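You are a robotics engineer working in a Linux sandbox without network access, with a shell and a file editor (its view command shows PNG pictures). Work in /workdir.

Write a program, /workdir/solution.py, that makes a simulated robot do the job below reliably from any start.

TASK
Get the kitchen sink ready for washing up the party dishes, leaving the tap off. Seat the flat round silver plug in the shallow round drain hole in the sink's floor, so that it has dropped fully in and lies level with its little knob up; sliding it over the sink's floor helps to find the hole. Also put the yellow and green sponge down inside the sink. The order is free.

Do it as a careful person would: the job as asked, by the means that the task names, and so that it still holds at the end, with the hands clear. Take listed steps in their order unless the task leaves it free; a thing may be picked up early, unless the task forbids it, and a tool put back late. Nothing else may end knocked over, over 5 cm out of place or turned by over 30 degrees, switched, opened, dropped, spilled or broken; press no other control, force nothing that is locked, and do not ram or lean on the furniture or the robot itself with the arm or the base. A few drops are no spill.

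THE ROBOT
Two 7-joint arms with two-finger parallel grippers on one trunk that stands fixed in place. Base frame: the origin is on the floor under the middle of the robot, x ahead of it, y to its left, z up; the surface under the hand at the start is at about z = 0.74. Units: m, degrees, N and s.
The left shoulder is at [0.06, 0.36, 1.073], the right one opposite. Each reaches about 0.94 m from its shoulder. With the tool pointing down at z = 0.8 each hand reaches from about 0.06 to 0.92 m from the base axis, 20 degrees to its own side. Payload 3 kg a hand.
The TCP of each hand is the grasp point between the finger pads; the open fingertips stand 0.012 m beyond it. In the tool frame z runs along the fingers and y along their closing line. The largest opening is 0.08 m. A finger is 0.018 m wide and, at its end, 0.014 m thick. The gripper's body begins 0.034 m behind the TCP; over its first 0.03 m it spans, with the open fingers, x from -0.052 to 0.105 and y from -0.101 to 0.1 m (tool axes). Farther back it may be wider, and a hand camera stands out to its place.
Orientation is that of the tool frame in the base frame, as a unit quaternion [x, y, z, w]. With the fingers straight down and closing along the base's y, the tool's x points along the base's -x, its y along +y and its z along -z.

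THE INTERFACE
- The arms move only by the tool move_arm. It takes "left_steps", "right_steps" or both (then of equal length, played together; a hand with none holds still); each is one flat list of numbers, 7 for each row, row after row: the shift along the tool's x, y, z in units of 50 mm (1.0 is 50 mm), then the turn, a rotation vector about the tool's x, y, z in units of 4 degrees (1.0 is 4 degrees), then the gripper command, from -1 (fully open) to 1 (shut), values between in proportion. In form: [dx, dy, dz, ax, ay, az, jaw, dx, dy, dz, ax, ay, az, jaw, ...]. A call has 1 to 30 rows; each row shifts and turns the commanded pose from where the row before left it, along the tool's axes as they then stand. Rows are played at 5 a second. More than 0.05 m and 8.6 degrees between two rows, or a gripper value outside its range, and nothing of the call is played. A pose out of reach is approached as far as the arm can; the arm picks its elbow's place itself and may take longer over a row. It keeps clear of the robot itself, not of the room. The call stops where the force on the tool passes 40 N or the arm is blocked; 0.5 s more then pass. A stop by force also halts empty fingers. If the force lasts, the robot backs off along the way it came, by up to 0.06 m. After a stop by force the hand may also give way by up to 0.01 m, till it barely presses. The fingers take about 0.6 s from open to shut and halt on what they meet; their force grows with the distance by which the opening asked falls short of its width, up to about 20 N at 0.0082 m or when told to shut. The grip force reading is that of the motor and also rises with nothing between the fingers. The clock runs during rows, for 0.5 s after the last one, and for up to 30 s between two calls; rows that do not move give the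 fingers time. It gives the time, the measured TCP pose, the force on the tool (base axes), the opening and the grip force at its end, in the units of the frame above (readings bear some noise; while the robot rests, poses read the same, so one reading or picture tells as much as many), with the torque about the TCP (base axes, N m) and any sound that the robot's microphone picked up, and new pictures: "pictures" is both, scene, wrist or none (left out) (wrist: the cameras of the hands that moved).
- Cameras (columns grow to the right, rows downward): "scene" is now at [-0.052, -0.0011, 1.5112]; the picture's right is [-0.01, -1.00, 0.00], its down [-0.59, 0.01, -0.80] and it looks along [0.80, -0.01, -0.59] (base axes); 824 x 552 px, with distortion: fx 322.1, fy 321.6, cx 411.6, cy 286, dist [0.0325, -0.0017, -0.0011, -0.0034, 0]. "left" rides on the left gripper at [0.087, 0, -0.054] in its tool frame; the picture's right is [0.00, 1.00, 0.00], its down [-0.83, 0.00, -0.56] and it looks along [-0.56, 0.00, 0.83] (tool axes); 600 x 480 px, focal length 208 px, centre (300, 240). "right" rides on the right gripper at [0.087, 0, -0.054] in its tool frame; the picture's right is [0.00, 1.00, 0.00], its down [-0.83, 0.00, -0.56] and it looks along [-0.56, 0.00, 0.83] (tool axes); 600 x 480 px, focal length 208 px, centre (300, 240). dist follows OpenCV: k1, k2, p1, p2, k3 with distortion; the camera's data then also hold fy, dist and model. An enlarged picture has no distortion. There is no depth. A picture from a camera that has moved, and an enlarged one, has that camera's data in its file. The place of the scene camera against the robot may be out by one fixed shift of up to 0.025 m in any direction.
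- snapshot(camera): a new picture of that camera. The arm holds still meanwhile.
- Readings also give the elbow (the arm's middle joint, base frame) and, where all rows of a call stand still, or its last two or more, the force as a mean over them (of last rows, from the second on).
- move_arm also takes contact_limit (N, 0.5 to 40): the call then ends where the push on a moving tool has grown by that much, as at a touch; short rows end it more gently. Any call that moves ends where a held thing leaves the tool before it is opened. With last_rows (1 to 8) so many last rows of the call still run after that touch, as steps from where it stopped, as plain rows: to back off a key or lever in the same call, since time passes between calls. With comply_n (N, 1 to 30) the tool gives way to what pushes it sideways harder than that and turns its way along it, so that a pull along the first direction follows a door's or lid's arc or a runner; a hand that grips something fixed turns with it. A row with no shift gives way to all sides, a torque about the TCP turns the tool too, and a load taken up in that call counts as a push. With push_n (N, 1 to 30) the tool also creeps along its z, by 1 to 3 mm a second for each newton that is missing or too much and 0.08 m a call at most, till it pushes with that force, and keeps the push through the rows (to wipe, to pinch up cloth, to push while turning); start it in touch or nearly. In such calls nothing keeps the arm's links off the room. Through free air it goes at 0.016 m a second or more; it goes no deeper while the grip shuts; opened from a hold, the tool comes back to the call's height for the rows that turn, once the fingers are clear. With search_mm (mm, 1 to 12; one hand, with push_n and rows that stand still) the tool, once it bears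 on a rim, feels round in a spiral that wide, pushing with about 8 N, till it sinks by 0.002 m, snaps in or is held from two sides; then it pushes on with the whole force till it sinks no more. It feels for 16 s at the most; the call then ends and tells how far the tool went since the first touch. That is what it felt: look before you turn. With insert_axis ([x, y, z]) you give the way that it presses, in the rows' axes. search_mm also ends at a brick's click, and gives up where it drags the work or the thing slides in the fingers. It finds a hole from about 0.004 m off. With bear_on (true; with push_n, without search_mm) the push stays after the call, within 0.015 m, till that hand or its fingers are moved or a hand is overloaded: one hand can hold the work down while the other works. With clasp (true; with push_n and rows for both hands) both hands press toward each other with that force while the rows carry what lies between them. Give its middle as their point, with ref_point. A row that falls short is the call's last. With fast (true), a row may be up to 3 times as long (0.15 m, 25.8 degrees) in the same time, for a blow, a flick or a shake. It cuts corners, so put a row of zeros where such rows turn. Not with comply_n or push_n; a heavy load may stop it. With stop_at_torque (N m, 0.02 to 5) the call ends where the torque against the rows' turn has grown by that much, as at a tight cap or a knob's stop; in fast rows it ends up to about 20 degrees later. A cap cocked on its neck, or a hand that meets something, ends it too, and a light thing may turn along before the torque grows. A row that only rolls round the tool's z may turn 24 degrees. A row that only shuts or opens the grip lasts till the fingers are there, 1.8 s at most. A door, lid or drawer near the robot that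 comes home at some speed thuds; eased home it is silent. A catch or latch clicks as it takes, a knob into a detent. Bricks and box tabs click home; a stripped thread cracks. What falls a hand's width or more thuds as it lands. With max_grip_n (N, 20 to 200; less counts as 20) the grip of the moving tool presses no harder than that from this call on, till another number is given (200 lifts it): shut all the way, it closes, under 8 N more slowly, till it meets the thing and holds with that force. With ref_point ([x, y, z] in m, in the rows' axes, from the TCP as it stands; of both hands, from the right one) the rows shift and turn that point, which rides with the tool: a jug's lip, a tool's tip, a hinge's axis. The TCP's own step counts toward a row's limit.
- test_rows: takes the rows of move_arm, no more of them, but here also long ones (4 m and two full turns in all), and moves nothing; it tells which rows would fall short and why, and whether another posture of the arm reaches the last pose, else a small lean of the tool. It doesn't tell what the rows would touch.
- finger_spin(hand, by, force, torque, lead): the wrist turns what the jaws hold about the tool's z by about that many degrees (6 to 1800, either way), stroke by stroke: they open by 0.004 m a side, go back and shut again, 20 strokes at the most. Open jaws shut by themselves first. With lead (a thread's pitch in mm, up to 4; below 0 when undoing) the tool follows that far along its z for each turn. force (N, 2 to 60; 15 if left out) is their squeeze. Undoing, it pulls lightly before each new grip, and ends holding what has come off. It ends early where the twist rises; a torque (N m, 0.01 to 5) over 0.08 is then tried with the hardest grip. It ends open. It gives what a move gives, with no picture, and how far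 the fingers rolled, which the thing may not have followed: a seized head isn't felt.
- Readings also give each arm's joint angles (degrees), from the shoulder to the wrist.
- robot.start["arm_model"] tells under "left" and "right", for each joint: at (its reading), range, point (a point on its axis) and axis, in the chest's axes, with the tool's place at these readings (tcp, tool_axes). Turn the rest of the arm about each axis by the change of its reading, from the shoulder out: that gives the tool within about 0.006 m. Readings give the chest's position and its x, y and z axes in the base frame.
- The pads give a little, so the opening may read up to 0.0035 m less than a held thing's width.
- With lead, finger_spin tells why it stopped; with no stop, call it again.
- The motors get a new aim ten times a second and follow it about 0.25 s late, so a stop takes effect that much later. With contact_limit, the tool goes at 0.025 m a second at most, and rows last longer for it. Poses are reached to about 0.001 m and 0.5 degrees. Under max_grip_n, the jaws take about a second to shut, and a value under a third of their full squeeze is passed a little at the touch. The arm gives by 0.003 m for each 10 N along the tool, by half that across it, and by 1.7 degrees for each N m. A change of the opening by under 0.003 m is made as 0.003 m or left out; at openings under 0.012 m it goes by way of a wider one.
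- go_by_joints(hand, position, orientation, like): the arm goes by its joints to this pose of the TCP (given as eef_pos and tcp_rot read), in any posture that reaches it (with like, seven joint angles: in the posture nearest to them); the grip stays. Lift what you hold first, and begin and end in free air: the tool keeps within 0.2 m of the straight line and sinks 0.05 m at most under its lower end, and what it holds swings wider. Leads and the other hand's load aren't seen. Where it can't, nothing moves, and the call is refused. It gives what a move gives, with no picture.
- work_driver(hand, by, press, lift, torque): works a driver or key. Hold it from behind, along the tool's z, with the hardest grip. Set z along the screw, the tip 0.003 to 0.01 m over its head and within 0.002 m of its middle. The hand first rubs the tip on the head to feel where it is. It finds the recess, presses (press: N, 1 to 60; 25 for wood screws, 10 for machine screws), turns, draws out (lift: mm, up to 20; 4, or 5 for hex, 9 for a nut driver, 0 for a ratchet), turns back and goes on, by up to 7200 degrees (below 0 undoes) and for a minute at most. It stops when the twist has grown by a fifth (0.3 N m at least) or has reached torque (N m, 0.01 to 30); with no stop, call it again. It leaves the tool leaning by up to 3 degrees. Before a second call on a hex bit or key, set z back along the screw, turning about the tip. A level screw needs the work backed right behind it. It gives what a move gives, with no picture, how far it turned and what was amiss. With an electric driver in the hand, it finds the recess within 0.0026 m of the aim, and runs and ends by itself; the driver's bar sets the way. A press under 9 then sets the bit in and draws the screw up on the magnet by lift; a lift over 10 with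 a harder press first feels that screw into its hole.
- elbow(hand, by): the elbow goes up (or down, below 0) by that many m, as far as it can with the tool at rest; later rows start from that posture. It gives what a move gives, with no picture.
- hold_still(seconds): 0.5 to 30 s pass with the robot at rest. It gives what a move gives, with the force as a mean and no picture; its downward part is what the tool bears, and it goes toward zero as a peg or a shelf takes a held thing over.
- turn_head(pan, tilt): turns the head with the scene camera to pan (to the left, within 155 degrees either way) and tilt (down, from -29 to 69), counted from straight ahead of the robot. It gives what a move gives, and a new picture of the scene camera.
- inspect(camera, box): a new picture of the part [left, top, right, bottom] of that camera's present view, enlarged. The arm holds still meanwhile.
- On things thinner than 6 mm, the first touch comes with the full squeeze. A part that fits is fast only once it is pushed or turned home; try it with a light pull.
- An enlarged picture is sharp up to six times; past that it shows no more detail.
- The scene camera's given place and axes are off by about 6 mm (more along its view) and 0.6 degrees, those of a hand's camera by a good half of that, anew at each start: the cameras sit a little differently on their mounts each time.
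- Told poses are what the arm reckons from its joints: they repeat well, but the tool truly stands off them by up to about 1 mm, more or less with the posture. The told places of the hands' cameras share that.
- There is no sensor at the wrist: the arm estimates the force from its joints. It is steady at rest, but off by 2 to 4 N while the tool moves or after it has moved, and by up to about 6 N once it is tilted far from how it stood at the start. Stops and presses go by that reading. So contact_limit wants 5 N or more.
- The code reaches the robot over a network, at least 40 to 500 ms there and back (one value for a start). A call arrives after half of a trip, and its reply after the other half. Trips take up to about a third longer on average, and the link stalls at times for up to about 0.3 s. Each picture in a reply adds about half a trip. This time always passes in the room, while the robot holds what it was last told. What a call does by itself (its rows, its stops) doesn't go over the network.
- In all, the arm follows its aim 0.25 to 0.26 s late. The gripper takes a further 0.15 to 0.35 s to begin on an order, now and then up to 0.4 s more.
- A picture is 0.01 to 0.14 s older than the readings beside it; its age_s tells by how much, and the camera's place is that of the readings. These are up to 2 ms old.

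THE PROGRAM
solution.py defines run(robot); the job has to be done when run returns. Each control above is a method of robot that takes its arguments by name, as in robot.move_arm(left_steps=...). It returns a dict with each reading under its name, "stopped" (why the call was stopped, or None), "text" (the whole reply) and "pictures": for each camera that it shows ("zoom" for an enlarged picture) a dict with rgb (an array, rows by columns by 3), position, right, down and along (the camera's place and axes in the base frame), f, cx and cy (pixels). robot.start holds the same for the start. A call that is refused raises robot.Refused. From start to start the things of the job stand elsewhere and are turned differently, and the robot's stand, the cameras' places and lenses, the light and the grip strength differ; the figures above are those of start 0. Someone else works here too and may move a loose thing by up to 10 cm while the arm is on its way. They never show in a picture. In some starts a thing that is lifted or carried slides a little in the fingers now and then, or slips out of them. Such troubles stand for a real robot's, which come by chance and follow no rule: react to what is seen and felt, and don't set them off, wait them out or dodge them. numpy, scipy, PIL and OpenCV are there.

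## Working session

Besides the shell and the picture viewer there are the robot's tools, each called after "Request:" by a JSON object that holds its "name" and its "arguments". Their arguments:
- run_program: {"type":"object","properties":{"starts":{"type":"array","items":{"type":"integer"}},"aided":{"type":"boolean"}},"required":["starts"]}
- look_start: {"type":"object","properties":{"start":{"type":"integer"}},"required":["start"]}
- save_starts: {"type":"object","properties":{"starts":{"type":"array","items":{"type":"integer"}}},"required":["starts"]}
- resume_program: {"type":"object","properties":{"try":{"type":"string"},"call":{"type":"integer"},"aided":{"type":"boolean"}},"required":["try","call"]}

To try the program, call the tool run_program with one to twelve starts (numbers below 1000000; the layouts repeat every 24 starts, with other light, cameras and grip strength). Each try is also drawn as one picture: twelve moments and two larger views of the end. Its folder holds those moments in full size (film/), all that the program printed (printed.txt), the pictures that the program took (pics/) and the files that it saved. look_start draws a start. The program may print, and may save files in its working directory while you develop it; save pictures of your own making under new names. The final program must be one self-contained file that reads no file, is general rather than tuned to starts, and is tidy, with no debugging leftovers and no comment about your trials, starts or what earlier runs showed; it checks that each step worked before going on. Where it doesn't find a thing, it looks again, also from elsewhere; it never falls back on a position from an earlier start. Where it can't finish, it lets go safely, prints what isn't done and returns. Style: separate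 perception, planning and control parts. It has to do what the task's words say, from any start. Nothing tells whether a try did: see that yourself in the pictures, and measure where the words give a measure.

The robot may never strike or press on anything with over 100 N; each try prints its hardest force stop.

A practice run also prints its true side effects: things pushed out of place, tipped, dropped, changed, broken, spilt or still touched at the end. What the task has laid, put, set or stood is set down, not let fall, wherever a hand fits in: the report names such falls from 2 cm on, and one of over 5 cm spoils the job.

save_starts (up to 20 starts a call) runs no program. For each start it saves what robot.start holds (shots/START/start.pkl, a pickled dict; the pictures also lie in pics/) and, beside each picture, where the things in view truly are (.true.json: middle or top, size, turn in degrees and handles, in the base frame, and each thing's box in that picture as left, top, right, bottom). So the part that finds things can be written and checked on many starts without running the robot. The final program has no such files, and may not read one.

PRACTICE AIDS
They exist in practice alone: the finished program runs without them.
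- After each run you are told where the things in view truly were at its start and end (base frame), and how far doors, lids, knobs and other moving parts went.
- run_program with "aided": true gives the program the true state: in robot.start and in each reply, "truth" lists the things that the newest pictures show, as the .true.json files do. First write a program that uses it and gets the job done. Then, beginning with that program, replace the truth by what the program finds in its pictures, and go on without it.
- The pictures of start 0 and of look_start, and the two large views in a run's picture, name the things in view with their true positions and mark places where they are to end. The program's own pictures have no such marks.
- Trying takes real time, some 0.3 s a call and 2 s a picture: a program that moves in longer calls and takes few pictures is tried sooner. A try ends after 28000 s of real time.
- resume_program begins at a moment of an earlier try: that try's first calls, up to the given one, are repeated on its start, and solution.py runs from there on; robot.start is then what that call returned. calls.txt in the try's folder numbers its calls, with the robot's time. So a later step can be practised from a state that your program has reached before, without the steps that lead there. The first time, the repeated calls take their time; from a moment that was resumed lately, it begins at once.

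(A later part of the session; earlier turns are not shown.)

Request:
{"name": "run_program", "arguments": {"starts": [13,7,18,22], "aided": true}}

```text
start 13: the program ran to its end; ended at 131 s after 65 calls; force stops 0; side effects: none; picture: runs/013_start13/film.png
truly, at the start (base frame, m): plug middle [0.695, 0.055, 0.923], turned -118.0 degrees; kitchen sink plug hole top [0.823, -0.34, 0.74], turned -90.0 degrees; sponge middle [0.54, 0.155, 0.926]; sink bowl inside top [0.793, -0.34, 0.74], turned -90.0 degrees; induction plate heat dial middle [0.577, 0.41, 0.947], turned to 210.0 degrees (shut 210.0, open 0.0); saucepan middle [0.701, 0.448, 1.024], turned -150.0 degrees; saucepan lid middle [0.773, 0.49, 1.09], turned -150.0 degrees
truly, at the end (base frame, m): plug middle [0.823, -0.34, 0.753], turned -110.0 degrees; kitchen sink plug hole top [0.823, -0.34, 0.74], turned -90.0 degrees; sponge middle [0.796, -0.47, 0.756]; sink bowl inside top [0.793, -0.34, 0.74], turned -90.0 degrees; induction plate heat dial middle [0.577, 0.41, 0.947], turned to 210.0 degrees (shut 210.0, open 0.0)
truly, parts that move: induction plate heat dial turns from 210 (shut) to 0 (open) degrees: 210 at the start, 210 to 210 on the way, 210 at the end; tap lever turns from 0 (shut) to 40 (open) degrees: 0 at the start, 0 to 0 on the way, 0 at the end; tap spout turns from 0 (shut) to 60 (open) degrees: 60 at the start, 60 to 60 on the way, 60 at the end; top left drawer slides from 0 (shut) to 475 (open) mm: 0 at the start, 0 to 0 on the way, 0 at the end; second left drawer slides from 0 (shut) to 475 (open) mm: 0 at the start, 0 to 0 on the way, 0 at the end; right sink cupboard door turns from 0 (shut) to 94 (open) degrees: 0 at the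 start, 0 to 0 on the way, 0 at the end
-1.9], 0, 0.027) true [0.823, -0.34, 0.753] 0 None
  #41 t83.3 r rows 20  -> [0.4858, 0.0959, 1.1999] w 0.0800 F [0.8, -2.8, -0.7] 
    see sponge top [0.5397 0.1546] err ([-0.3, -0.4], 0, 0.032) true [0.54, 0.155, 0.926] None 0.942
MOVE sponge right grip final [0.54  0.155 0.929] y100 p0 -> [ 0.795 -0.471  0.759] y-74 p0 gaps 0.046 0.033
  #44 t86.1 r rows 8  -> [0.5325, 0.147, 1.2002] w 0.0800 F [-0.9, -0.1, 0.8] 
  #45 t95.1 r rows 22 12 -> [0.5395, 0.1548, 0.9888] w 0.0800 F [-1.1, -1.0, -0.8] 
    see sponge top [0.5392 0.157 ] err ([-0.8, 2.0], 0, 0.032) true [0.54, 0.155, 0.926] None 0.942
  #47 t96.6 r rows 3  -> [0.5394, 0.1549, 0.964] w 0.0800 F [0.0, -0.2, 0.4] 
  #48 t98.6 r rows 4 12 -> [0.5396, 0.155, 0.929] w 0.0800 F [-2.3, 0.4, 0.5] 
    see sponge top [0.536  0.1468] err ([-4.0, -8.2], 66, 0.032) true [0.54, 0.155, 0.926] None 0.942
  #50 t101.7 r rows 1  -> [0.5398, 0.1549, 0.9294] w 0.0168 F [-1.4, 1.1, 1.0] 
  #51 t102.9 r rows 3  -> [0.5394, 0.1549, 0.9539] w 0.0168 F [-0.1, -1.8, -1.1] 
  #52 t109.7 r rows 30  -> [0.7969, -0.4693, 0.7829] w 0.0168 F [0.4, -0.5, -1.0] 
  #53 t112.8 r rows 11 6 -> [0.7973, -0.4693, 0.7577] w 0.0168 F [0.3, -0.7, 3.0] stopped in row 11 (right hand): the force on the tool changed by as much as was asked; the
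  #54 t113.8 r rows 2 6 -> [0.7963, -0.4698, 0.7566] w 0.0168 F [0.6, 1.1, 7.3] 
  #55 t116.2 r rows 1  -> [0.7961, -0.4699, 0.7571] w 0.0798 F [0.4, -0.3, -1.3] 
  #56 t117.8 r rows 5  -> [0.7945, -0.4708, 0.7921] w 0.0798 F [-0.4, 0.9, -0.4] 
  #57 t118.6 r rows 1  -> [0.796, -0.4702, 0.7963] w 0.0798 F [1.3, -0.1, -0.6] 
  #58 t123.5 r rows 21  -> [0.7649, -0.3404, 1.0005] w 0.0798 F [-1.5, 0.3, 0.0] 
    see drain [ 0.8241 -0.34  ] err [1.1 0. ]
    see plug bowl [ 0.8204 -0.3418] err ([-2.6, -1.8], 0, 0.027) true [0.823, -0.34, 0.753] 0 None
    see sponge bowl [ 0.7954 -0.4725] err ([-0.6, -2.5], 0, 0.032) true [0.796, -0.47, 0.756] None 0.772
  #61 t125.0 r rows 1  -> [0.7649, -0.3404, 1.0003] w 0.0798 F [-1.4, 0.2, 0.3] 
    see drain [ 0.8243 -0.3398] err [1.3 0.2]
    see plug bowl [ 0.8202 -0.3421] err ([-2.8, -2.1], 0, 0.027) true [0.823, -0.34, 0.753] 0 None
    see sponge bowl [ 0.7956 -0.4725] err ([-0.4, -2.5], 0, 0.032) true [0.796, -0.47, 0.756] None 0.772
  #64 t129.7 r rows 17  -> [0.3624, -0.4185, 1.2717] w 0.0798 F [-0.3, 0.1, 0.5] 
  #65 t130.5 r rows 1  -> [0.3595, -0.4199, 1.2705] w 0.0798 F [-0.4, -1.2, -0.2] 
The plug is seated in the drain and the sponge lies in the sink.

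start 7: the program ran to its end; ended at 137 s after 76 calls; force stops 0; side effects: none; picture: runs/013_start7/film.png
truly, at the start (base frame, m): plug middle [0.458, 0.489, 0.923], turned -148.0 degrees; kitchen sink plug hole top [0.822, 0.342, 0.74], turned -45.0 degrees; sponge middle [0.3, 0.499, 0.926]; sink bowl inside top [0.801, 0.32, 0.74], turned -45.0 degrees; induction plate heat dial middle [0.118, 0.698, 0.947], turned to 210.0 degrees (shut 210.0, open 0.0); saucepan middle [0.179, 0.813, 1.024], turned -105.0 degrees; dish cloth middle [0.564, 0.791, 0.913], its own corners [[0.456, 0.791, 0.911], [0.46, 0.786, 0.913], [0.463, 0.789, 0.914], [0.463, 0.794, 0.916]], 27% lying open; saucepan lid middle [0.2, 0.893, 1.09], turned -105.0 degrees; top left drawer middle [0.263, 0.762, 0.778], slid to 0.0 (shut 0.0, open 0.475)
truly, at the end (base frame, m): plug middle [0.822, 0.341, 0.753], turned -151.0 degrees; kitchen sink plug hole top [0.822, 0.342, 0.74], turned -45.0 degrees; sponge middle [0.702, 0.377, 0.756]; sink bowl inside top [0.801, 0.32, 0.74], turned -45.0 degrees
truly, parts that move: induction plate heat dial turns from 210 (shut) to 0 (open) degrees: 210 at the start, 210 to 210 on the way, 210 at the end; top left drawer slides from 0 (shut) to 475 (open) mm: 0 at the start, 0 to 0 on the way, 0 at the end; tap lever turns from 0 (shut) to 40 (open) degrees: 0 at the start, 0 to 0 on the way, 0 at the end; tap spout turns from 0 (shut) to 60 (open) degrees: 60 at the start, 60 to 60 on the way, 60 at the end; second left drawer slides from 0 (shut) to 475 (open) mm: 0 at the start, 0 to 0 on the way, 0 at the end; left sink cupboard door turns from 0 (shut) to 94 (open) degrees: 0 at the start, 0 to 0 on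 the way, 0 at the end

  #51 t92.4 l rows 5  -> [0.3836, 0.5587, 0.9694] w 0.0800 F [-0.4, 0.8, -2.6] 
  #52 t95.0 l rows 10  -> [0.3152, 0.5159, 1.1983] w 0.0800 F [1.9, -0.5, -2.9] 
    see sponge top [0.3829 0.5576] err ([-2.1, -1.4], 2, 0.032) true [0.385, 0.559, 0.926] None 0.942
MOVE sponge left grip final [0.385 0.559 0.929] y8 p0 -> [0.702 0.377 0.759] y0 p0 gaps 0.046 0.012
  #55 t96.9 l rows 4  -> [0.385, 0.5578, 1.1994] w 0.0800 F [-0.7, -1.6, -4.1] 
  #56 t105.8 l rows 22 12 -> [0.385, 0.5585, 0.9881] w 0.0800 F [1.4, -1.2, -1.3] 
    see sponge top [0.3832 0.5604] err ([-1.8, 1.4], 0, 0.032) true [0.385, 0.559, 0.926] None 0.942
  #58 t107.2 l rows 3  -> [0.3851, 0.5586, 0.9627] w 0.0800 F [1.1, -0.8, -1.8] 
  #59 t109.2 l rows 4 12 -> [0.3847, 0.5586, 0.9284] w 0.0800 F [0.8, 0.4, 0.7] 
    see sponge top [0.3732 0.5532] err ([-11.8, -5.8], -53, 0.032) true [0.385, 0.559, 0.926] None 0.942
  #61 t111.9 l rows 1  -> [0.3848, 0.5587, 0.9283] w 0.0180 F [1.0, 0.3, 1.5] 
  #62 t113.1 l rows 3  -> [0.3844, 0.5582, 0.9526] w 0.0174 F [0.1, -0.6, -4.6] 
  #63 t116.7 l rows 15  -> [0.7015, 0.3771, 0.7827] w 0.0174 F [0.3, -1.4, 0.1] 
  #64 t119.7 l rows 11 6 -> [0.7021, 0.377, 0.7569] w 0.0174 F [-0.2, 0.7, 0.2] stopped in row 11 (left hand): the force on the tool changed by as much as was asked; the 
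  #65 t120.7 l rows 2 6 -> [0.702, 0.377, 0.7563] w 0.0174 F [-0.8, -0.8, 4.4] 
  #66 t123.2 l rows 1  -> [0.7017, 0.377, 0.7572] w 0.0797 F [1.7, 0.0, -3.2] 
  #67 t124.8 l rows 5  -> [0.701, 0.3776, 0.7926] w 0.0797 F [-1.1, 1.5, -6.0] 
  #68 t125.6 l rows 1  -> [0.7017, 0.3768, 0.7968] w 0.0797 F [-0.8, 1.7, -5.5] 
  #69 t128.4 l rows 10  -> [0.7782, 0.2998, 0.9995] w 0.0797 F [0.0, 0.0, -3.6] 
    see drain [0.8224 0.3424] err [0.4 0.4]
    see plug bowl [0.8184 0.3394] err ([-3.6, -1.6], 0, 0.027) true [0.822, 0.341, 0.753] 0 None
    see sponge bowl [0.7028 0.377 ] err ([0.8, -0.0], 1, 0.032) true [0.702, 0.377, 0.756] None 0.772
  #72 t130.0 l rows 2  -> [0.7783, 0.2998, 0.9997] w 0.0797 F [0.6, -0.4, -3.9] 
    see drain [0.8224 0.3424] err [0.4 0.4]
    see plug bowl [0.8223 0.3423] err ([0.3, 1.3], 0, 0.027) true [0.822, 0.341, 0.753] 0 None
    see sponge bowl [0.7026 0.3769] err ([0.6, -0.1], 0, 0.032) true [0.702, 0.377, 0.756] None 0.772
  #75 t135.5 l rows 18  -> [0.3572, 0.4193, 1.2672] w 0.0797 F [1.4, -1.1, -2.7] 
  #76 t137.1 l rows 1  -> [0.3595, 0.4192, 1.2705] w 0.0797 F [1.0, 0.2, -3.6] 
The plug is seated in the drain and the sponge lies in the sink.

start 18: the program ran to its end; ended at 115 s after 71 calls; force stops 0; side effects: none; picture: runs/013_start18/film.png
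truly, at the start (base frame, m): plug middle [0.931, -0.047, 0.923], turned 98.0 degrees; kitchen sink plug hole top [0.823, -0.39, 0.74], turned -90.0 degrees; sponge middle [0.778, 0.208, 0.926]; sink bowl inside top [0.793, -0.39, 0.74], turned -90.0 degrees; induction plate heat dial middle [0.577, 0.36, 0.947], turned to 210.0 degrees (shut 210.0, open 0.0); saucepan lid middle [0.773, 0.44, 1.09], turned -150.0 degrees; saucepan middle [0.701, 0.398, 1.024], turned -150.0 degrees; induction plate middle [0.753, 0.44, 0.942], turned -90.0 degrees
truly, at the end (base frame, m): plug middle [0.931, -0.047, 0.923], turned 98.0 degrees; kitchen sink plug hole top [0.823, -0.39, 0.74], turned -90.0 degrees; sponge middle [0.792, -0.522, 0.756]; sink bowl inside top [0.793, -0.39, 0.74], turned -90.0 degrees; induction plate heat dial middle [0.577, 0.36, 0.947], turned to 210.0 degrees (shut 210.0, open 0.0)
truly, parts that move: induction plate heat dial turns from 210 (shut) to 0 (open) degrees: 210 at the start, 210 to 210 on the way, 210 at the end; tap lever turns from 0 (shut) to 40 (open) degrees: 0 at the start, 0 to 0 on the way, 0 at the end; tap spout turns from 0 (shut) to 60 (open) degrees: 60 at the start, 60 to 60 on the way, 60 at the end; top left drawer slides from 0 (shut) to 475 (open) mm: 0 at the start, 0 to 0 on the way, 0 at the end; second left drawer slides from 0 (shut) to 475 (open) mm: 0 at the start, 0 to 0 on the way, 0 at the end; right sink cupboard door turns from 0 (shut) to 94 (open) degrees: 0 at the start, 0 to 0 on the way, 0 at the end
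4.2] 
    see drain None err None
    see plug bowl [ 0.8215 -0.3917] err None true [0.931, -0.047, 0.923] 0 None
    see sponge bowl [ 0.7935 -0.5196] err ([1.5, 2.4], 3, 0.032) true [0.792, -0.522, 0.756] None 0.772
  #55 t102.7 r rows 2  -> [0.762, -0.3917, 1.0012] w 0.0796 F [0.7, -0.9, -2.7] 
    see drain None err None
    see plug bowl [ 0.8219 -0.3902] err None true [0.931, -0.047, 0.923] 0 None
    see sponge bowl [ 0.7939 -0.5204] err ([1.9, 1.6], 4, 0.032) true [0.792, -0.522, 0.756] None 0.772
  #58 t106.6 r rows 14  -> [0.7009, -0.092, 1.2007] w 0.0796 F [0.4, 0.2, -1.6] 
    see plug top [ 0.931  -0.0492] err ([0.0, -2.2], 0, 0.027) true [0.931, -0.047, 0.923] 0 None
  #60 test right hand would fall short: row 1, 2, 3, 4 (row 1: the arm is stretched; short by 0.033 m and 31.0 degrees; another posture of the arm reaches the last pose)
  #61 test right hand would fall short: row 1, 2, 3, 4 (row 1: the arm is stretched; short by 0.047 m and 43.0 degrees; another posture of the arm reaches the last pose)
  #62 test right hand would fall short: row 1, 2, 3, 4 (row 1: the arm is stretched; short by 0.032 m and 33.0 degrees; another posture of the arm reaches the last pose)
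  #63 test right hand would fall short: row 1, 2, 3, 4 (row 1: the arm is stretched; short by 0.026 m and 27.0 degrees; another posture of the arm reaches the last pose)
  #64 test right hand would fall short: row 1, 2, 3 (row 1: the arm is stretched; short by 0.037 m and 38.0 degrees; another posture of the arm reaches the last pose)
  #65 test right hand would fall short: row 1, 2, 3 (row 1: the arm is stretched; short by 0.025 m and 29.0 degrees; another posture of the arm reaches the last pose)
  #66 test right hand would fall short: row 1, 2, 3 (row 1: the arm is stretched; short by 0.016 m and 22.0 degrees; another posture of the arm reaches the last pose)
  #67 test right hand would fall short: row 1, 2, 3, 4 (row 1: the arm is stretched; short by 0.033 m and 36.0 degrees; another posture of the arm reaches the last pose)
Neither hand can get at the plug.
  #68 t110.8 r rows 14  -> [0.7622, -0.3913, 1.0018] w 0.0796 F [-0.8, 2.6, -1.3] 
    see drain None err None
    see plug bowl [ 0.8223 -0.3909] err None true [0.931, -0.047, 0.923] 0 None
    see sponge bowl [ 0.7939 -0.5201] err ([1.9, 1.9], 4, 0.032) true [0.792, -0.522, 0.756] None 0.772
  #71 t115.3 r rows 17  -> [0.3591, -0.4184, 1.2704] w 0.0796 F [0.3, -0.5, -2.8] 
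Not done: the plug is not seated in the drain.

start 22: the program ran to its end; ended at 227 s after 116 calls; force stops 0; side effects: none; picture: runs/013_start22/film.png
truly, at the start (base frame, m): plug middle [0.645, -0.021, 0.923], turned 89.0 degrees; kitchen sink plug hole top [0.823, -0.34, 0.74], turned -90.0 degrees; sponge middle [0.689, 0.239, 0.926]; sink bowl inside top [0.793, -0.34, 0.74], turned -90.0 degrees; induction plate heat dial middle [0.577, 0.41, 0.947], turned to 210.0 degrees (shut 210.0, open 0.0); tap spout middle [0.989, -0.407, 1.182], turned to 60.0 degrees (shut 0.0, open 60.0)
truly, at the end (base frame, m): plug middle [0.822, -0.34, 0.753], turned 94.0 degrees; kitchen sink plug hole top [0.823, -0.34, 0.74], turned -90.0 degrees; sponge middle [0.796, -0.47, 0.756]; sink bowl inside top [0.793, -0.34, 0.74], turned -90.0 degrees; induction plate heat dial middle [0.577, 0.41, 0.947], turned to 210.0 degrees (shut 210.0, open 0.0)
truly, parts that move: induction plate heat dial turns from 210 (shut) to 0 (open) degrees: 210 at the start, 210 to 210 on the way, 210 at the end; tap spout turns from 0 (shut) to 60 (open) degrees: 60 at the start, 60 to 60 on the way, 60 at the end; tap lever turns from 0 (shut) to 40 (open) degrees: 0 at the start, 0 to 0 on the way, 0 at the end; top left drawer slides from 0 (shut) to 475 (open) mm: 0 at the start, 0 to 0 on the way, 0 at the end; second left drawer slides from 0 (shut) to 475 (open) mm: 0 at the start, 0 to 0 on the way, 0 at the end; right sink cupboard door turns from 0 (shut) to 94 (open) degrees: 0 at the start, 0 to 0 on the way, 0 at the end
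69, 1.1962] w 0.0800 F [0.3, -0.6, 1.2] 
  #92 t176.6 r rows 1  -> [0.5467, 0.0997, 1.2002] w 0.0800 F [0.4, -1.3, 1.1] 
    see sponge top [0.6002 0.1508] err ([-3.8, -3.2], 0, 0.032) true [0.604, 0.154, 0.926] None 0.942
MOVE sponge right grip final [0.604 0.154 0.929] y-40 p0 -> [ 0.795 -0.471  0.759] y-74 p0 gaps 0.046 0.033
  #95 t181.0 r rows 12  -> [0.564, 0.1164, 1.1997] w 0.0800 F [0.0, 0.3, 2.0] 
  #96 t190.5 r rows 22 12 -> [0.6052, 0.1554, 0.989] w 0.0800 F [0.2, 0.2, 1.6] 
    see sponge top [0.6025 0.1559] err ([-1.5, 1.9], 0, 0.032) true [0.604, 0.154, 0.926] None 0.942
  #98 t192.3 r rows 3  -> [0.6056, 0.1549, 0.9642] w 0.0800 F [0.3, 0.2, 1.5] 
  #99 t194.4 r rows 4 12 -> [0.6052, 0.1553, 0.9287] w 0.0800 F [0.2, -0.2, 0.3] 
    see sponge top [0.5982 0.1655] err ([-5.8, 11.5], 61, 0.032) true [0.604, 0.154, 0.926] None 0.942
  #101 t197.2 r rows 1  -> [0.6053, 0.1554, 0.9299] w 0.0208 F [0.2, -0.3, 0.5] 
  #102 t199.2 r rows 3  -> [0.6057, 0.1547, 0.9541] w 0.0270 F [-0.1, -0.1, 1.5] 
  #103 t204.4 r rows 22  -> [0.7961, -0.4692, 0.7817] w 0.0198 F [1.3, -0.6, 1.1] 
  #104 t207.5 r rows 11 6 -> [0.797, -0.469, 0.758] w 0.0198 F [-0.4, -0.6, 3.5] stopped in row 11 (right hand): the force on the tool changed by as much as was asked; the
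  #105 t208.6 r rows 2 6 -> [0.7959, -0.4695, 0.7575] w 0.0201 F [0.9, 1.2, 8.2] 
  #106 t211.5 r rows 1  -> [0.7959, -0.4694, 0.758] w 0.0800 F [-1.5, -1.1, 1.5] 
  #107 t213.2 r rows 5  -> [0.7946, -0.4709, 0.7926] w 0.0800 F [0.1, -0.4, 0.9] 
  #108 t214.1 r rows 1  -> [0.7957, -0.4698, 0.7977] w 0.0800 F [0.1, -0.1, 0.3] 
  #109 t219.1 r rows 21  -> [0.7638, -0.3401, 0.9993] w 0.0800 F [0.4, -0.5, 1.1] 
    see drain [ 0.8198 -0.3398] err [-3.2  0.2]
    see plug bowl [ 0.8155 -0.3414] err ([-6.5, -1.4], 0, 0.027) true [0.822, -0.34, 0.753] 0 None
    see sponge bowl [ 0.7922 -0.4704] err ([-3.8, -0.4], 1, 0.032) true [0.796, -0.47, 0.756] None 0.772
  #112 t221.0 r rows 1  -> [0.7639, -0.3401, 0.9992] w 0.0800 F [0.4, -0.5, 1.0] 
    see drain [ 0.8198 -0.3398] err [-3.2  0.2]
    see plug bowl [ 0.8155 -0.3414] err ([-6.5, -1.4], 0, 0.027) true [0.822, -0.34, 0.753] 0 None
    see sponge bowl [ 0.7921 -0.4706] err ([-3.9, -0.6], 1, 0.032) true [0.796, -0.47, 0.756] None 0.772
  #115 t226.2 r rows 17  -> [0.3611, -0.4172, 1.2705] w 0.0800 F [0.0, 0.3, 0.5] 
  #116 t227.1 r rows 1  -> [0.3602, -0.4196, 1.2706] w 0.0800 F [-0.2, 0.3, 1.0] 
The plug is seated in the drain and the sponge lies in the sink.
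```

```bash
cd /workdir && cat build.sh && cat src/a_head.py && cat src/b_see.py
```

```text
#!/bin/bash
# build.sh [final|log|truth]
cd /workdir
cat src/a_head.py src/b_see.py src/c_plan.py src/d_do.py > solution.py
case $1 in
 log) sed 's/@TRUTH@/False/' src/z_hook.py >> solution.py;;
 truth) sed 's/@TRUTH@/True/' src/z_hook.py >> solution.py;;
esac
python3 -c "import solution" && wc -l solution.py
"""Get the kitchen sink ready: seat the plug in the drain and set the sponge down in the bowl.

The head camera finds the sink, the hand cameras measure everything that is touched. A thing
that the hand at the sink cannot take upright is first brought to a free spot on the worktop.
Lengths are in metres and angles in degrees, in the base frame unless said otherwise.
"""
from dataclasses import dataclass, replace
from itertools import product

import cv2
import numpy as np
from scipy.optimize import minimize
from scipy.spatial.transform import Rotation

# The sink unit, in its own frame: from the middle of the bowl, u toward the wall, v to the left.
WORKTOP_Z = 0.91
FLOOR_Z = 0.74
WORKTOP_FRONT, WALL = -0.32, 0.29
BOWL_HALF = np.array([0.173, 0.218])
BOWL_CORNER = 0.04
RIM_FRONT, RIM_BACK, RIM_SIDE = -0.215, 0.28, 0.265
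DRAIN_UV = np.array([0.03, 0.0])
DRAIN_RADIUS = 0.045
DRAIN_GAP = (0.0205, 0.0285)  # the black ring that shows while the drain is open
TAP_PIPES = np.array([[[0.235, 0.0, 0.91], [0.235, 0.0, 1.26]],
                      [[0.235, 0.0, 1.26], [0.14, -0.165, 1.26]],
                      [[0.14, -0.165, 1.26], [0.14, -0.165, 1.15]],
                      [[0.235, -0.06, 0.96], [0.235, -0.06, 1.09]]])
TAP_RADIUS = 0.025

# The things to be handled.
PLUG, SPONGE = "plug", "sponge"
PLUG_RADIUS, PLUG_EDGE_HEIGHT, PLUG_HEIGHT = 0.033, 0.003, 0.027
KNOB_RADIUS = 0.01
SPONGE_SIZES = [(0.092, 0.062, 0.032), (0.092, 0.032, 0.062), (0.062, 0.032, 0.092)]  # as it may lie


# ------------------------------------------------------------------------------------------------
# Geometry
# ------------------------------------------------------------------------------------------------

def heading(angle):
    """The horizontal unit vector at this angle from the base's x."""
    return np.array([np.cos(np.radians(angle)), np.sin(np.radians(angle))])


def bearing(vector):
    return float(np.degrees(np.arctan2(vector[1], vector[0])))


def plane_axes(angle):
    """The two horizontal axes, as rows, of a frame turned by this angle."""
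    return np.array([heading(angle), heading(angle + 90)])


def lifted(xy, z):
    xy = np.asarray(xy, float)
    return np.concatenate([xy, np.full(xy.shape[:-1] + (1,), z)], axis=-1)


def distance(a, b):
    return np.linalg.norm(np.asarray(a) - b, axis=-1)


def segment_distance(points, a, b):
    share = np.clip((points - a) @ (b - a) / max((b - a) @ (b - a), 1e-9), 0, 1)
    return distance(points, a + share[..., None] * (b - a))


@dataclass(frozen=True)
class Sink:
    centre: np.ndarray
    yaw: float

    @property
    def drain(self):
        return self.world(DRAIN_UV)

    def world(self, uv):
        return self.centre + np.asarray(uv) @ plane_axes(self.yaw)

    def local(self, xy):
        return (np.asarray(xy) - self.centre) @ plane_axes(self.yaw).T

    def with_drain_at(self, xy):
        return replace(self, centre=self.centre + xy - self.drain)

    def inside_bowl(self, xy):
        """How far inside the bowl's walls these points are; below zero outside."""
        over = np.abs(self.local(xy)) - (BOWL_HALF - BOWL_CORNER)
        return BOWL_CORNER - np.linalg.norm(np.maximum(over, 0), axis=-1) - np.minimum(over.max(-1), 0)

    def inside_rim(self, xy):
        """How far inside the outer edge of the steel rim these points are."""
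        u, v = np.moveaxis(self.local(xy), -1, 0)
        return np.minimum(np.minimum(u - RIM_FRONT, RIM_BACK - u), RIM_SIDE - np.abs(v))

    def inside_worktop(self, xy):
        """How far these points are from the worktop's front edge and from the wall."""
        u = self.local(xy)[..., 0]
        return np.minimum(u - WORKTOP_FRONT, WALL - u)

    def surface(self, xy):
        return FLOOR_Z if self.inside_bowl(xy) > 0 else WORKTOP_Z


@dataclass(frozen=True)
class Thing:
    kind: str
    xy: np.ndarray
    base: float  # height of the surface that it lies on
    size: tuple  # length, width, height
    yaw: float = 0.0  # of its length

    @property
    def radius(self):
        return PLUG_RADIUS if self.kind == PLUG else np.hypot(*self.size[:2]) / 2

    @property
    def in_bowl(self):
        return self.base == FLOOR_Z

    def corners(self):
        outline = self.xy + np.array(list(product((-0.5, 0.5), repeat=2))) * self.size[:2] @ plane_axes(self.yaw)
        return np.vstack([lifted(outline, self.base), lifted(outline, self.base + self.size[2])])


# ------------------------------------------------------------------------------------------------
# Perception
# ------------------------------------------------------------------------------------------------

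class View:
    """A picture with its camera. Convex bodies given as hidden_by are masked out."""

    def __init__(self, picture, hidden_by=()):
        self.rgb = np.float32(picture["rgb"])
        self.origin = np.array(picture["position"], float)
        self.axes = np.array([picture[name] for name in ("right", "down", "along")], float)
        self.focal = np.array([picture["f"], picture.get("fy", picture["f"])], float)
        self.middle = np.array([picture["cx"], picture["cy"]], float)
        self.distortion = picture.get("dist", np.zeros(5))
        self.open = np.ones(self.rgb.shape[:2], np.uint8)
        for corners in hidden_by:
            cv2.fillConvexPoly(self.open, cv2.convexHull(np.int32(self.project(corners))), 0)

    def project(self, points):
        x, y, depth = np.moveaxis((points - self.origin) @ self.axes.T, -1, 0)
        x, y = np.clip(np.array([x, y]) / np.maximum(depth, 1e-4), -4, 4)
        k1, k2, p1, p2, k3 = self.distortion
        r2 = np.minimum(x * x + y * y, 4)
        gain = 1 + k1 * r2 + k2 * r2 ** 2 + k3 * r2 ** 3
        bent = np.stack([x * gain + 2 * p1 * x * y + p2 * (r2 + 2 * x * x),
                         y * gain + 2 * p2 * x * y + p1 * (r2 + 2 * y * y)], axis=-1)
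        return self.middle + self.focal * bent

    def pixel_size(self, point):
        return distance(point, self.origin) / self.focal[0]

    def cast(self, points, z):
        """Where the lines of sight through these points meet the level z."""
        rays = points - self.origin
        return self.origin[:2] + rays[..., :2] * (z - self.origin[2]) / rays[..., 2:]


class Patch:
    """A square of a level surface, resampled from a view as if seen from straight above."""

    def __init__(self, view, centre, half, z, cell=None):
        self.view, self.z = view, z
        self.cell = cell or float(np.clip(view.pixel_size(lifted(centre, z)), 0.0005, 0.003))
        steps = np.arange(-half, half, self.cell)
        self.xy = centre + np.stack(np.meshgrid(steps, steps, indexing="ij"), axis=-1)
        pixels = np.float32(view.project(lifted(self.xy, z)))
        self.rgb = cv2.remap(view.rgb, pixels, None, cv2.INTER_LINEAR, borderMode=cv2.BORDER_REPLICATE)
        self.seen = cv2.remap(view.open, pixels, None, cv2.INTER_NEAREST) > 0
        red, green, blue = np.moveaxis(np.log(cv2.GaussianBlur(self.rgb, (0, 0), 0.8) + 8), -1, 0)
        self.brightness, self.warmth, self.greenness = green, red - blue, 2 * green - red - blue

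    def offsets(self, reach):
        """The offsets of a kernel's cells from its middle."""
        steps = np.arange(-np.ceil(reach / self.cell), np.ceil(reach / self.cell) + 1) * self.cell
        return np.stack(np.meshgrid(steps, steps, indexing="ij"), axis=-1)

    def annulus(self, inner, outer):
        radius = distance(self.offsets(outer + self.cell), 0)
        return np.clip(np.minimum(radius - inner, outer - radius) / self.cell + 0.5, 0, 1)

    def average(self, field, kernel, least_seen=0.5):
        """The kernel's mean of the field around every cell, over the cells that are seen."""
        def total(image, weights):
            return cv2.filter2D(np.float32(image), -1, np.float32(weights), borderType=cv2.BORDER_CONSTANT)
        weights = np.abs(kernel)
        seen = np.maximum(total(self.seen, weights), least_seen * weights.sum())
        return total(field * self.seen, kernel) / seen

    def peak(self, score, allowed=True):
        """The place and the value of the highest score."""
        score = np.where(allowed, score, -np.inf)
        index = np.unravel_index(np.argmax(score), score.shape)
        return self.xy[index], float(score[index])

    def fill(self, outline):
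        """The share of each cell that the convex hull of these points covers."""
        cells = (outline - self.xy[0, 0])[:, ::-1] / self.cell
        mask = np.zeros(self.seen.shape, np.uint8)
        cv2.fillConvexPoly(mask, cv2.convexHull(np.int32(np.round(cells * 16))), 255, cv2.LINE_AA, 4)
        return mask / np.float32(255)

    def level(self, field, where, percentile=50):
        values = field[where & self.seen]
        return float(np.percentile(values, percentile)) if values.size else 0.0


def opened(mask, cells):
    return cv2.morphologyEx(np.uint8(mask), cv2.MORPH_OPEN, np.ones((cells, cells), np.uint8)) > 0


def closed(mask, cells):
    return cv2.morphologyEx(np.uint8(mask), cv2.MORPH_CLOSE, np.ones((cells, cells), np.uint8)) > 0


def wood_mask(patch, where):
    """Wood is told from steel by its warmth, judged against the warmest part of this region."""
    typical = patch.level(patch.warmth, where, 70)
    return patch.warmth > max(typical - 0.36, 0.5 * typical)


def sponge_mask(patch):
    """Its green and its yellow both have more green than the mean of red and blue."""
    return patch.greenness > patch.level(patch.greenness, patch.seen) + 0.33


def cloth_mask(patch):
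    blue = patch.warmth < -0.25
    return closed(opened(blue, 3), int(0.04 / patch.cell))


def roundness(patch, radius, width):
    """For every cell, how well edges follow a circle of this radius around it: 0 to 1."""
    image = np.log(cv2.GaussianBlur(patch.rgb, (0, 0), 0.7) + 25)
    slope = cv2.Sobel(image, cv2.CV_32F, 0, 1) / 8 + 1j * cv2.Sobel(image, cv2.CV_32F, 1, 0) / 8
    edges = (slope ** 2).mean(-1) / ((np.abs(slope) ** 2).mean(-1) + 0.06 ** 2)
    ring = patch.annulus(radius - width / 2, radius + width / 2)
    offsets = patch.offsets(radius + width / 2 + patch.cell)
    twice = 2 * np.arctan2(offsets[..., 1], offsets[..., 0])
    along = patch.average(edges.real, ring * np.cos(twice)) + patch.average(edges.imag, ring * np.sin(twice))
    return along * 2 / np.pi


def find_sink(view):
    """Match the outline of the steel rim in the wooden worktop."""
    patch = Patch(view, np.array([0.75, 0.0]), 1.0, WORKTOP_Z, 0.007)
    wood = wood_mask(patch, distance(patch.xy, [0.6, 0.0]) < 0.45)
    offsets = patch.offsets(0.5)
    best, best_score = None, 0.6
    for yaw in np.arange(-70, 70.1, 1.0):
        model = Sink(np.zeros(2), yaw)
        depth = model.inside_rim(offsets)
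        beside = (depth < 0) & (model.local(offsets)[..., 0] < RIM_BACK - 0.05)
        steel = patch.average(~wood, (depth > 0) & (depth < 0.03), 0.8)
        around = patch.average(wood, beside * ((depth > -0.03) * 1.0 + (depth > -0.09)), 0.8)
        centre, score = patch.peak(steel + around - 1)
        if score > best_score:
            best, best_score = Sink(centre, yaw), score
    return best


def search_area(sink, patch, near, reach, in_bowl):
    """The cells of the bowl's floor, or of the worktop, within reach of a point."""
    if in_bowl:
        past_rim = sink.inside_bowl(patch.view.cast(lifted(patch.xy, patch.z), WORKTOP_Z)) > 0
        surface = (sink.inside_bowl(patch.xy) > 0.01) & past_rim
    else:
        surface = (sink.inside_worktop(patch.xy) > 0) & (sink.inside_bowl(patch.xy) < 0)
    return surface & patch.seen & (distance(patch.xy, near) < reach)


def plug_at(xy, base):
    return Thing(PLUG, xy, base, (2 * PLUG_RADIUS, 2 * PLUG_RADIUS, PLUG_HEIGHT))


def find_drain(view, sink, reach):
    """The middle of the drain's chrome ring, which shows whether the plug is on it or not."""
    patch = Patch(view, sink.drain, reach + 0.06, FLOOR_Z)
    score = roundness(patch, DRAIN_RADIUS, 0.002) + roundness(patch, DRAIN_RADIUS - 0.005, 0.01)
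    xy, best = patch.peak(score, distance(patch.xy, sink.drain) < reach)
    return xy if best > 0.6 else None


def find_plug_in_bowl(view, sink, near, reach):
    """Steel on steel, the plug shows by its round edge."""
    patch = Patch(view, near, reach + 0.06, FLOOR_Z + PLUG_EDGE_HEIGHT)
    score = roundness(patch, PLUG_RADIUS, 0.002)
    xy, best = patch.peak(score, search_area(sink, patch, near, reach, True))
    return plug_at(xy, FLOOR_Z) if best > 0.4 else None


def find_plug_on_worktop(view, sink, near, reach):
    """On the worktop the plug is a round grey spot in the wood."""
    patch = Patch(view, near, reach + 0.07, WORKTOP_Z + PLUG_EDGE_HEIGHT)
    worktop = (sink.inside_worktop(patch.xy) > 0) & (sink.inside_rim(patch.xy) < 0)
    wood = wood_mask(patch, worktop)
    dark = patch.brightness < patch.level(patch.brightness, wood & worktop) - 0.9
    grey = worktop & ~(wood | dark | sponge_mask(patch) | cloth_mask(patch))
    spot = (patch.average(grey, patch.annulus(-1, PLUG_RADIUS - 0.002), 0.8)
            - patch.average(grey, patch.annulus(PLUG_RADIUS + 0.002, PLUG_RADIUS + 0.014)))
    score = spot + roundness(patch, PLUG_RADIUS, 0.005)
    xy, best = patch.peak(score, search_area(sink, patch, near, reach, False))
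    return plug_at(xy, WORKTOP_Z) if best > 1.0 else None


def find_sponge(view, sink, near, reach, in_bowl):
    """Fit the outline of a box, as the camera would see it, to the largest green and yellow spot."""
    base = FLOOR_Z if in_bowl else WORKTOP_Z
    patch = Patch(view, near, reach + 0.1, base + 0.02)
    count, labels, stats, _ = cv2.connectedComponentsWithStats(
        np.uint8(closed(opened(sponge_mask(patch) & patch.seen, 3), 5)))
    area = search_area(sink, patch, near, reach, in_bowl)
    sizes = np.bincount(labels[area], minlength=count)[1:] * patch.cell ** 2
    if not sizes.size or sizes.max() < 0.001:
        return None
    middle = patch.xy[labels == 1 + np.argmax(sizes)].mean(0)
    typical = patch.level(patch.greenness, patch.seen)
    patch = Patch(view, middle, 0.12, base + 0.02, max(patch.cell, 0.001))
    spot = closed(opened(patch.greenness > typical + 0.33, 3), 5) & patch.seen

    def sponge(size, values):
        return Thing(SPONGE, middle + values[:2] / 1000, base, size, values[2])

    def misfit(values, size):
        outline = patch.fill(view.cast(sponge(size, values).corners(), patch.z)) * patch.seen
        return 1 - np.minimum(outline, spot).sum() / max(np.maximum(outline, spot).sum(), 1)

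    fits = []
    for handicap, size in zip((0, 0.06, 0.06), SPONGE_SIZES):
        start = min((np.array([0.0, 0.0, yaw]) for yaw in range(0, 180, 10)), key=lambda v: misfit(v, size))
        fit = minimize(misfit, start, (size,), "Nelder-Mead",
                       options=dict(initial_simplex=start + 8 * np.eye(4, 3), xatol=0.3, fatol=0.001))
        fits.append((fit.fun + handicap, sponge(size, fit.x)))
    error, best = min(fits, key=lambda fit: fit[0])
    return best if error < 0.45 else None


def find_thing(kind, view, sink, near, reach, in_bowl):
    if kind == SPONGE:
        return find_sponge(view, sink, near, reach, in_bowl)
    return (find_plug_in_bowl if in_bowl else find_plug_on_worktop)(view, sink, near, reach)


class WorktopMap:
    """What else is on the worktop: whatever is neither wood, sink nor flat cloth may stand tall."""

    def __init__(self, view, sink, centre, things):
        self.patch = patch = Patch(view, centre, 0.5, WORKTOP_Z, 0.004)
        worktop = patch.seen & (sink.inside_worktop(patch.xy) > 0.01) & (sink.inside_rim(patch.xy) < -0.008)
        for thing in things:
            outline = patch.fill(view.cast(thing.corners(), WORKTOP_Z))
            worktop &= cv2.dilate(outline, np.ones((3, 3))) == 0
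        glare = patch.rgb.min(-1) > 200
        covered = opened(worktop & ~wood_mask(patch, worktop) & ~glare, 4)
        cloth = cv2.dilate(np.uint8(cloth_mask(patch) & worktop), np.ones((9, 9))) > 0
        self._to_covered = self._distances(covered)
        self._to_tall = self._distances(opened(covered & ~cloth, 4))
        self._to_unseen = self._distances(~patch.seen)

    def _distances(self, mask):
        outside, inside = (cv2.distanceTransform(np.uint8(m), cv2.DIST_L2, 5) for m in (~mask, mask))
        return np.clip((outside - inside) * self.patch.cell, -1, 1)

    def _look_up(self, field, xy):
        cells = np.clip(np.int32(np.round((xy - self.patch.xy[0, 0]) / self.patch.cell)), 0, len(field) - 1)
        return field[cells[..., 0], cells[..., 1]]

    def to_covered(self, xy):
        return self._look_up(self._to_covered, xy)

    def to_tall(self, xy):
        return self._look_up(self._to_tall, xy)

    def to_unseen(self, xy):
        return self._look_up(self._to_unseen, xy)
```

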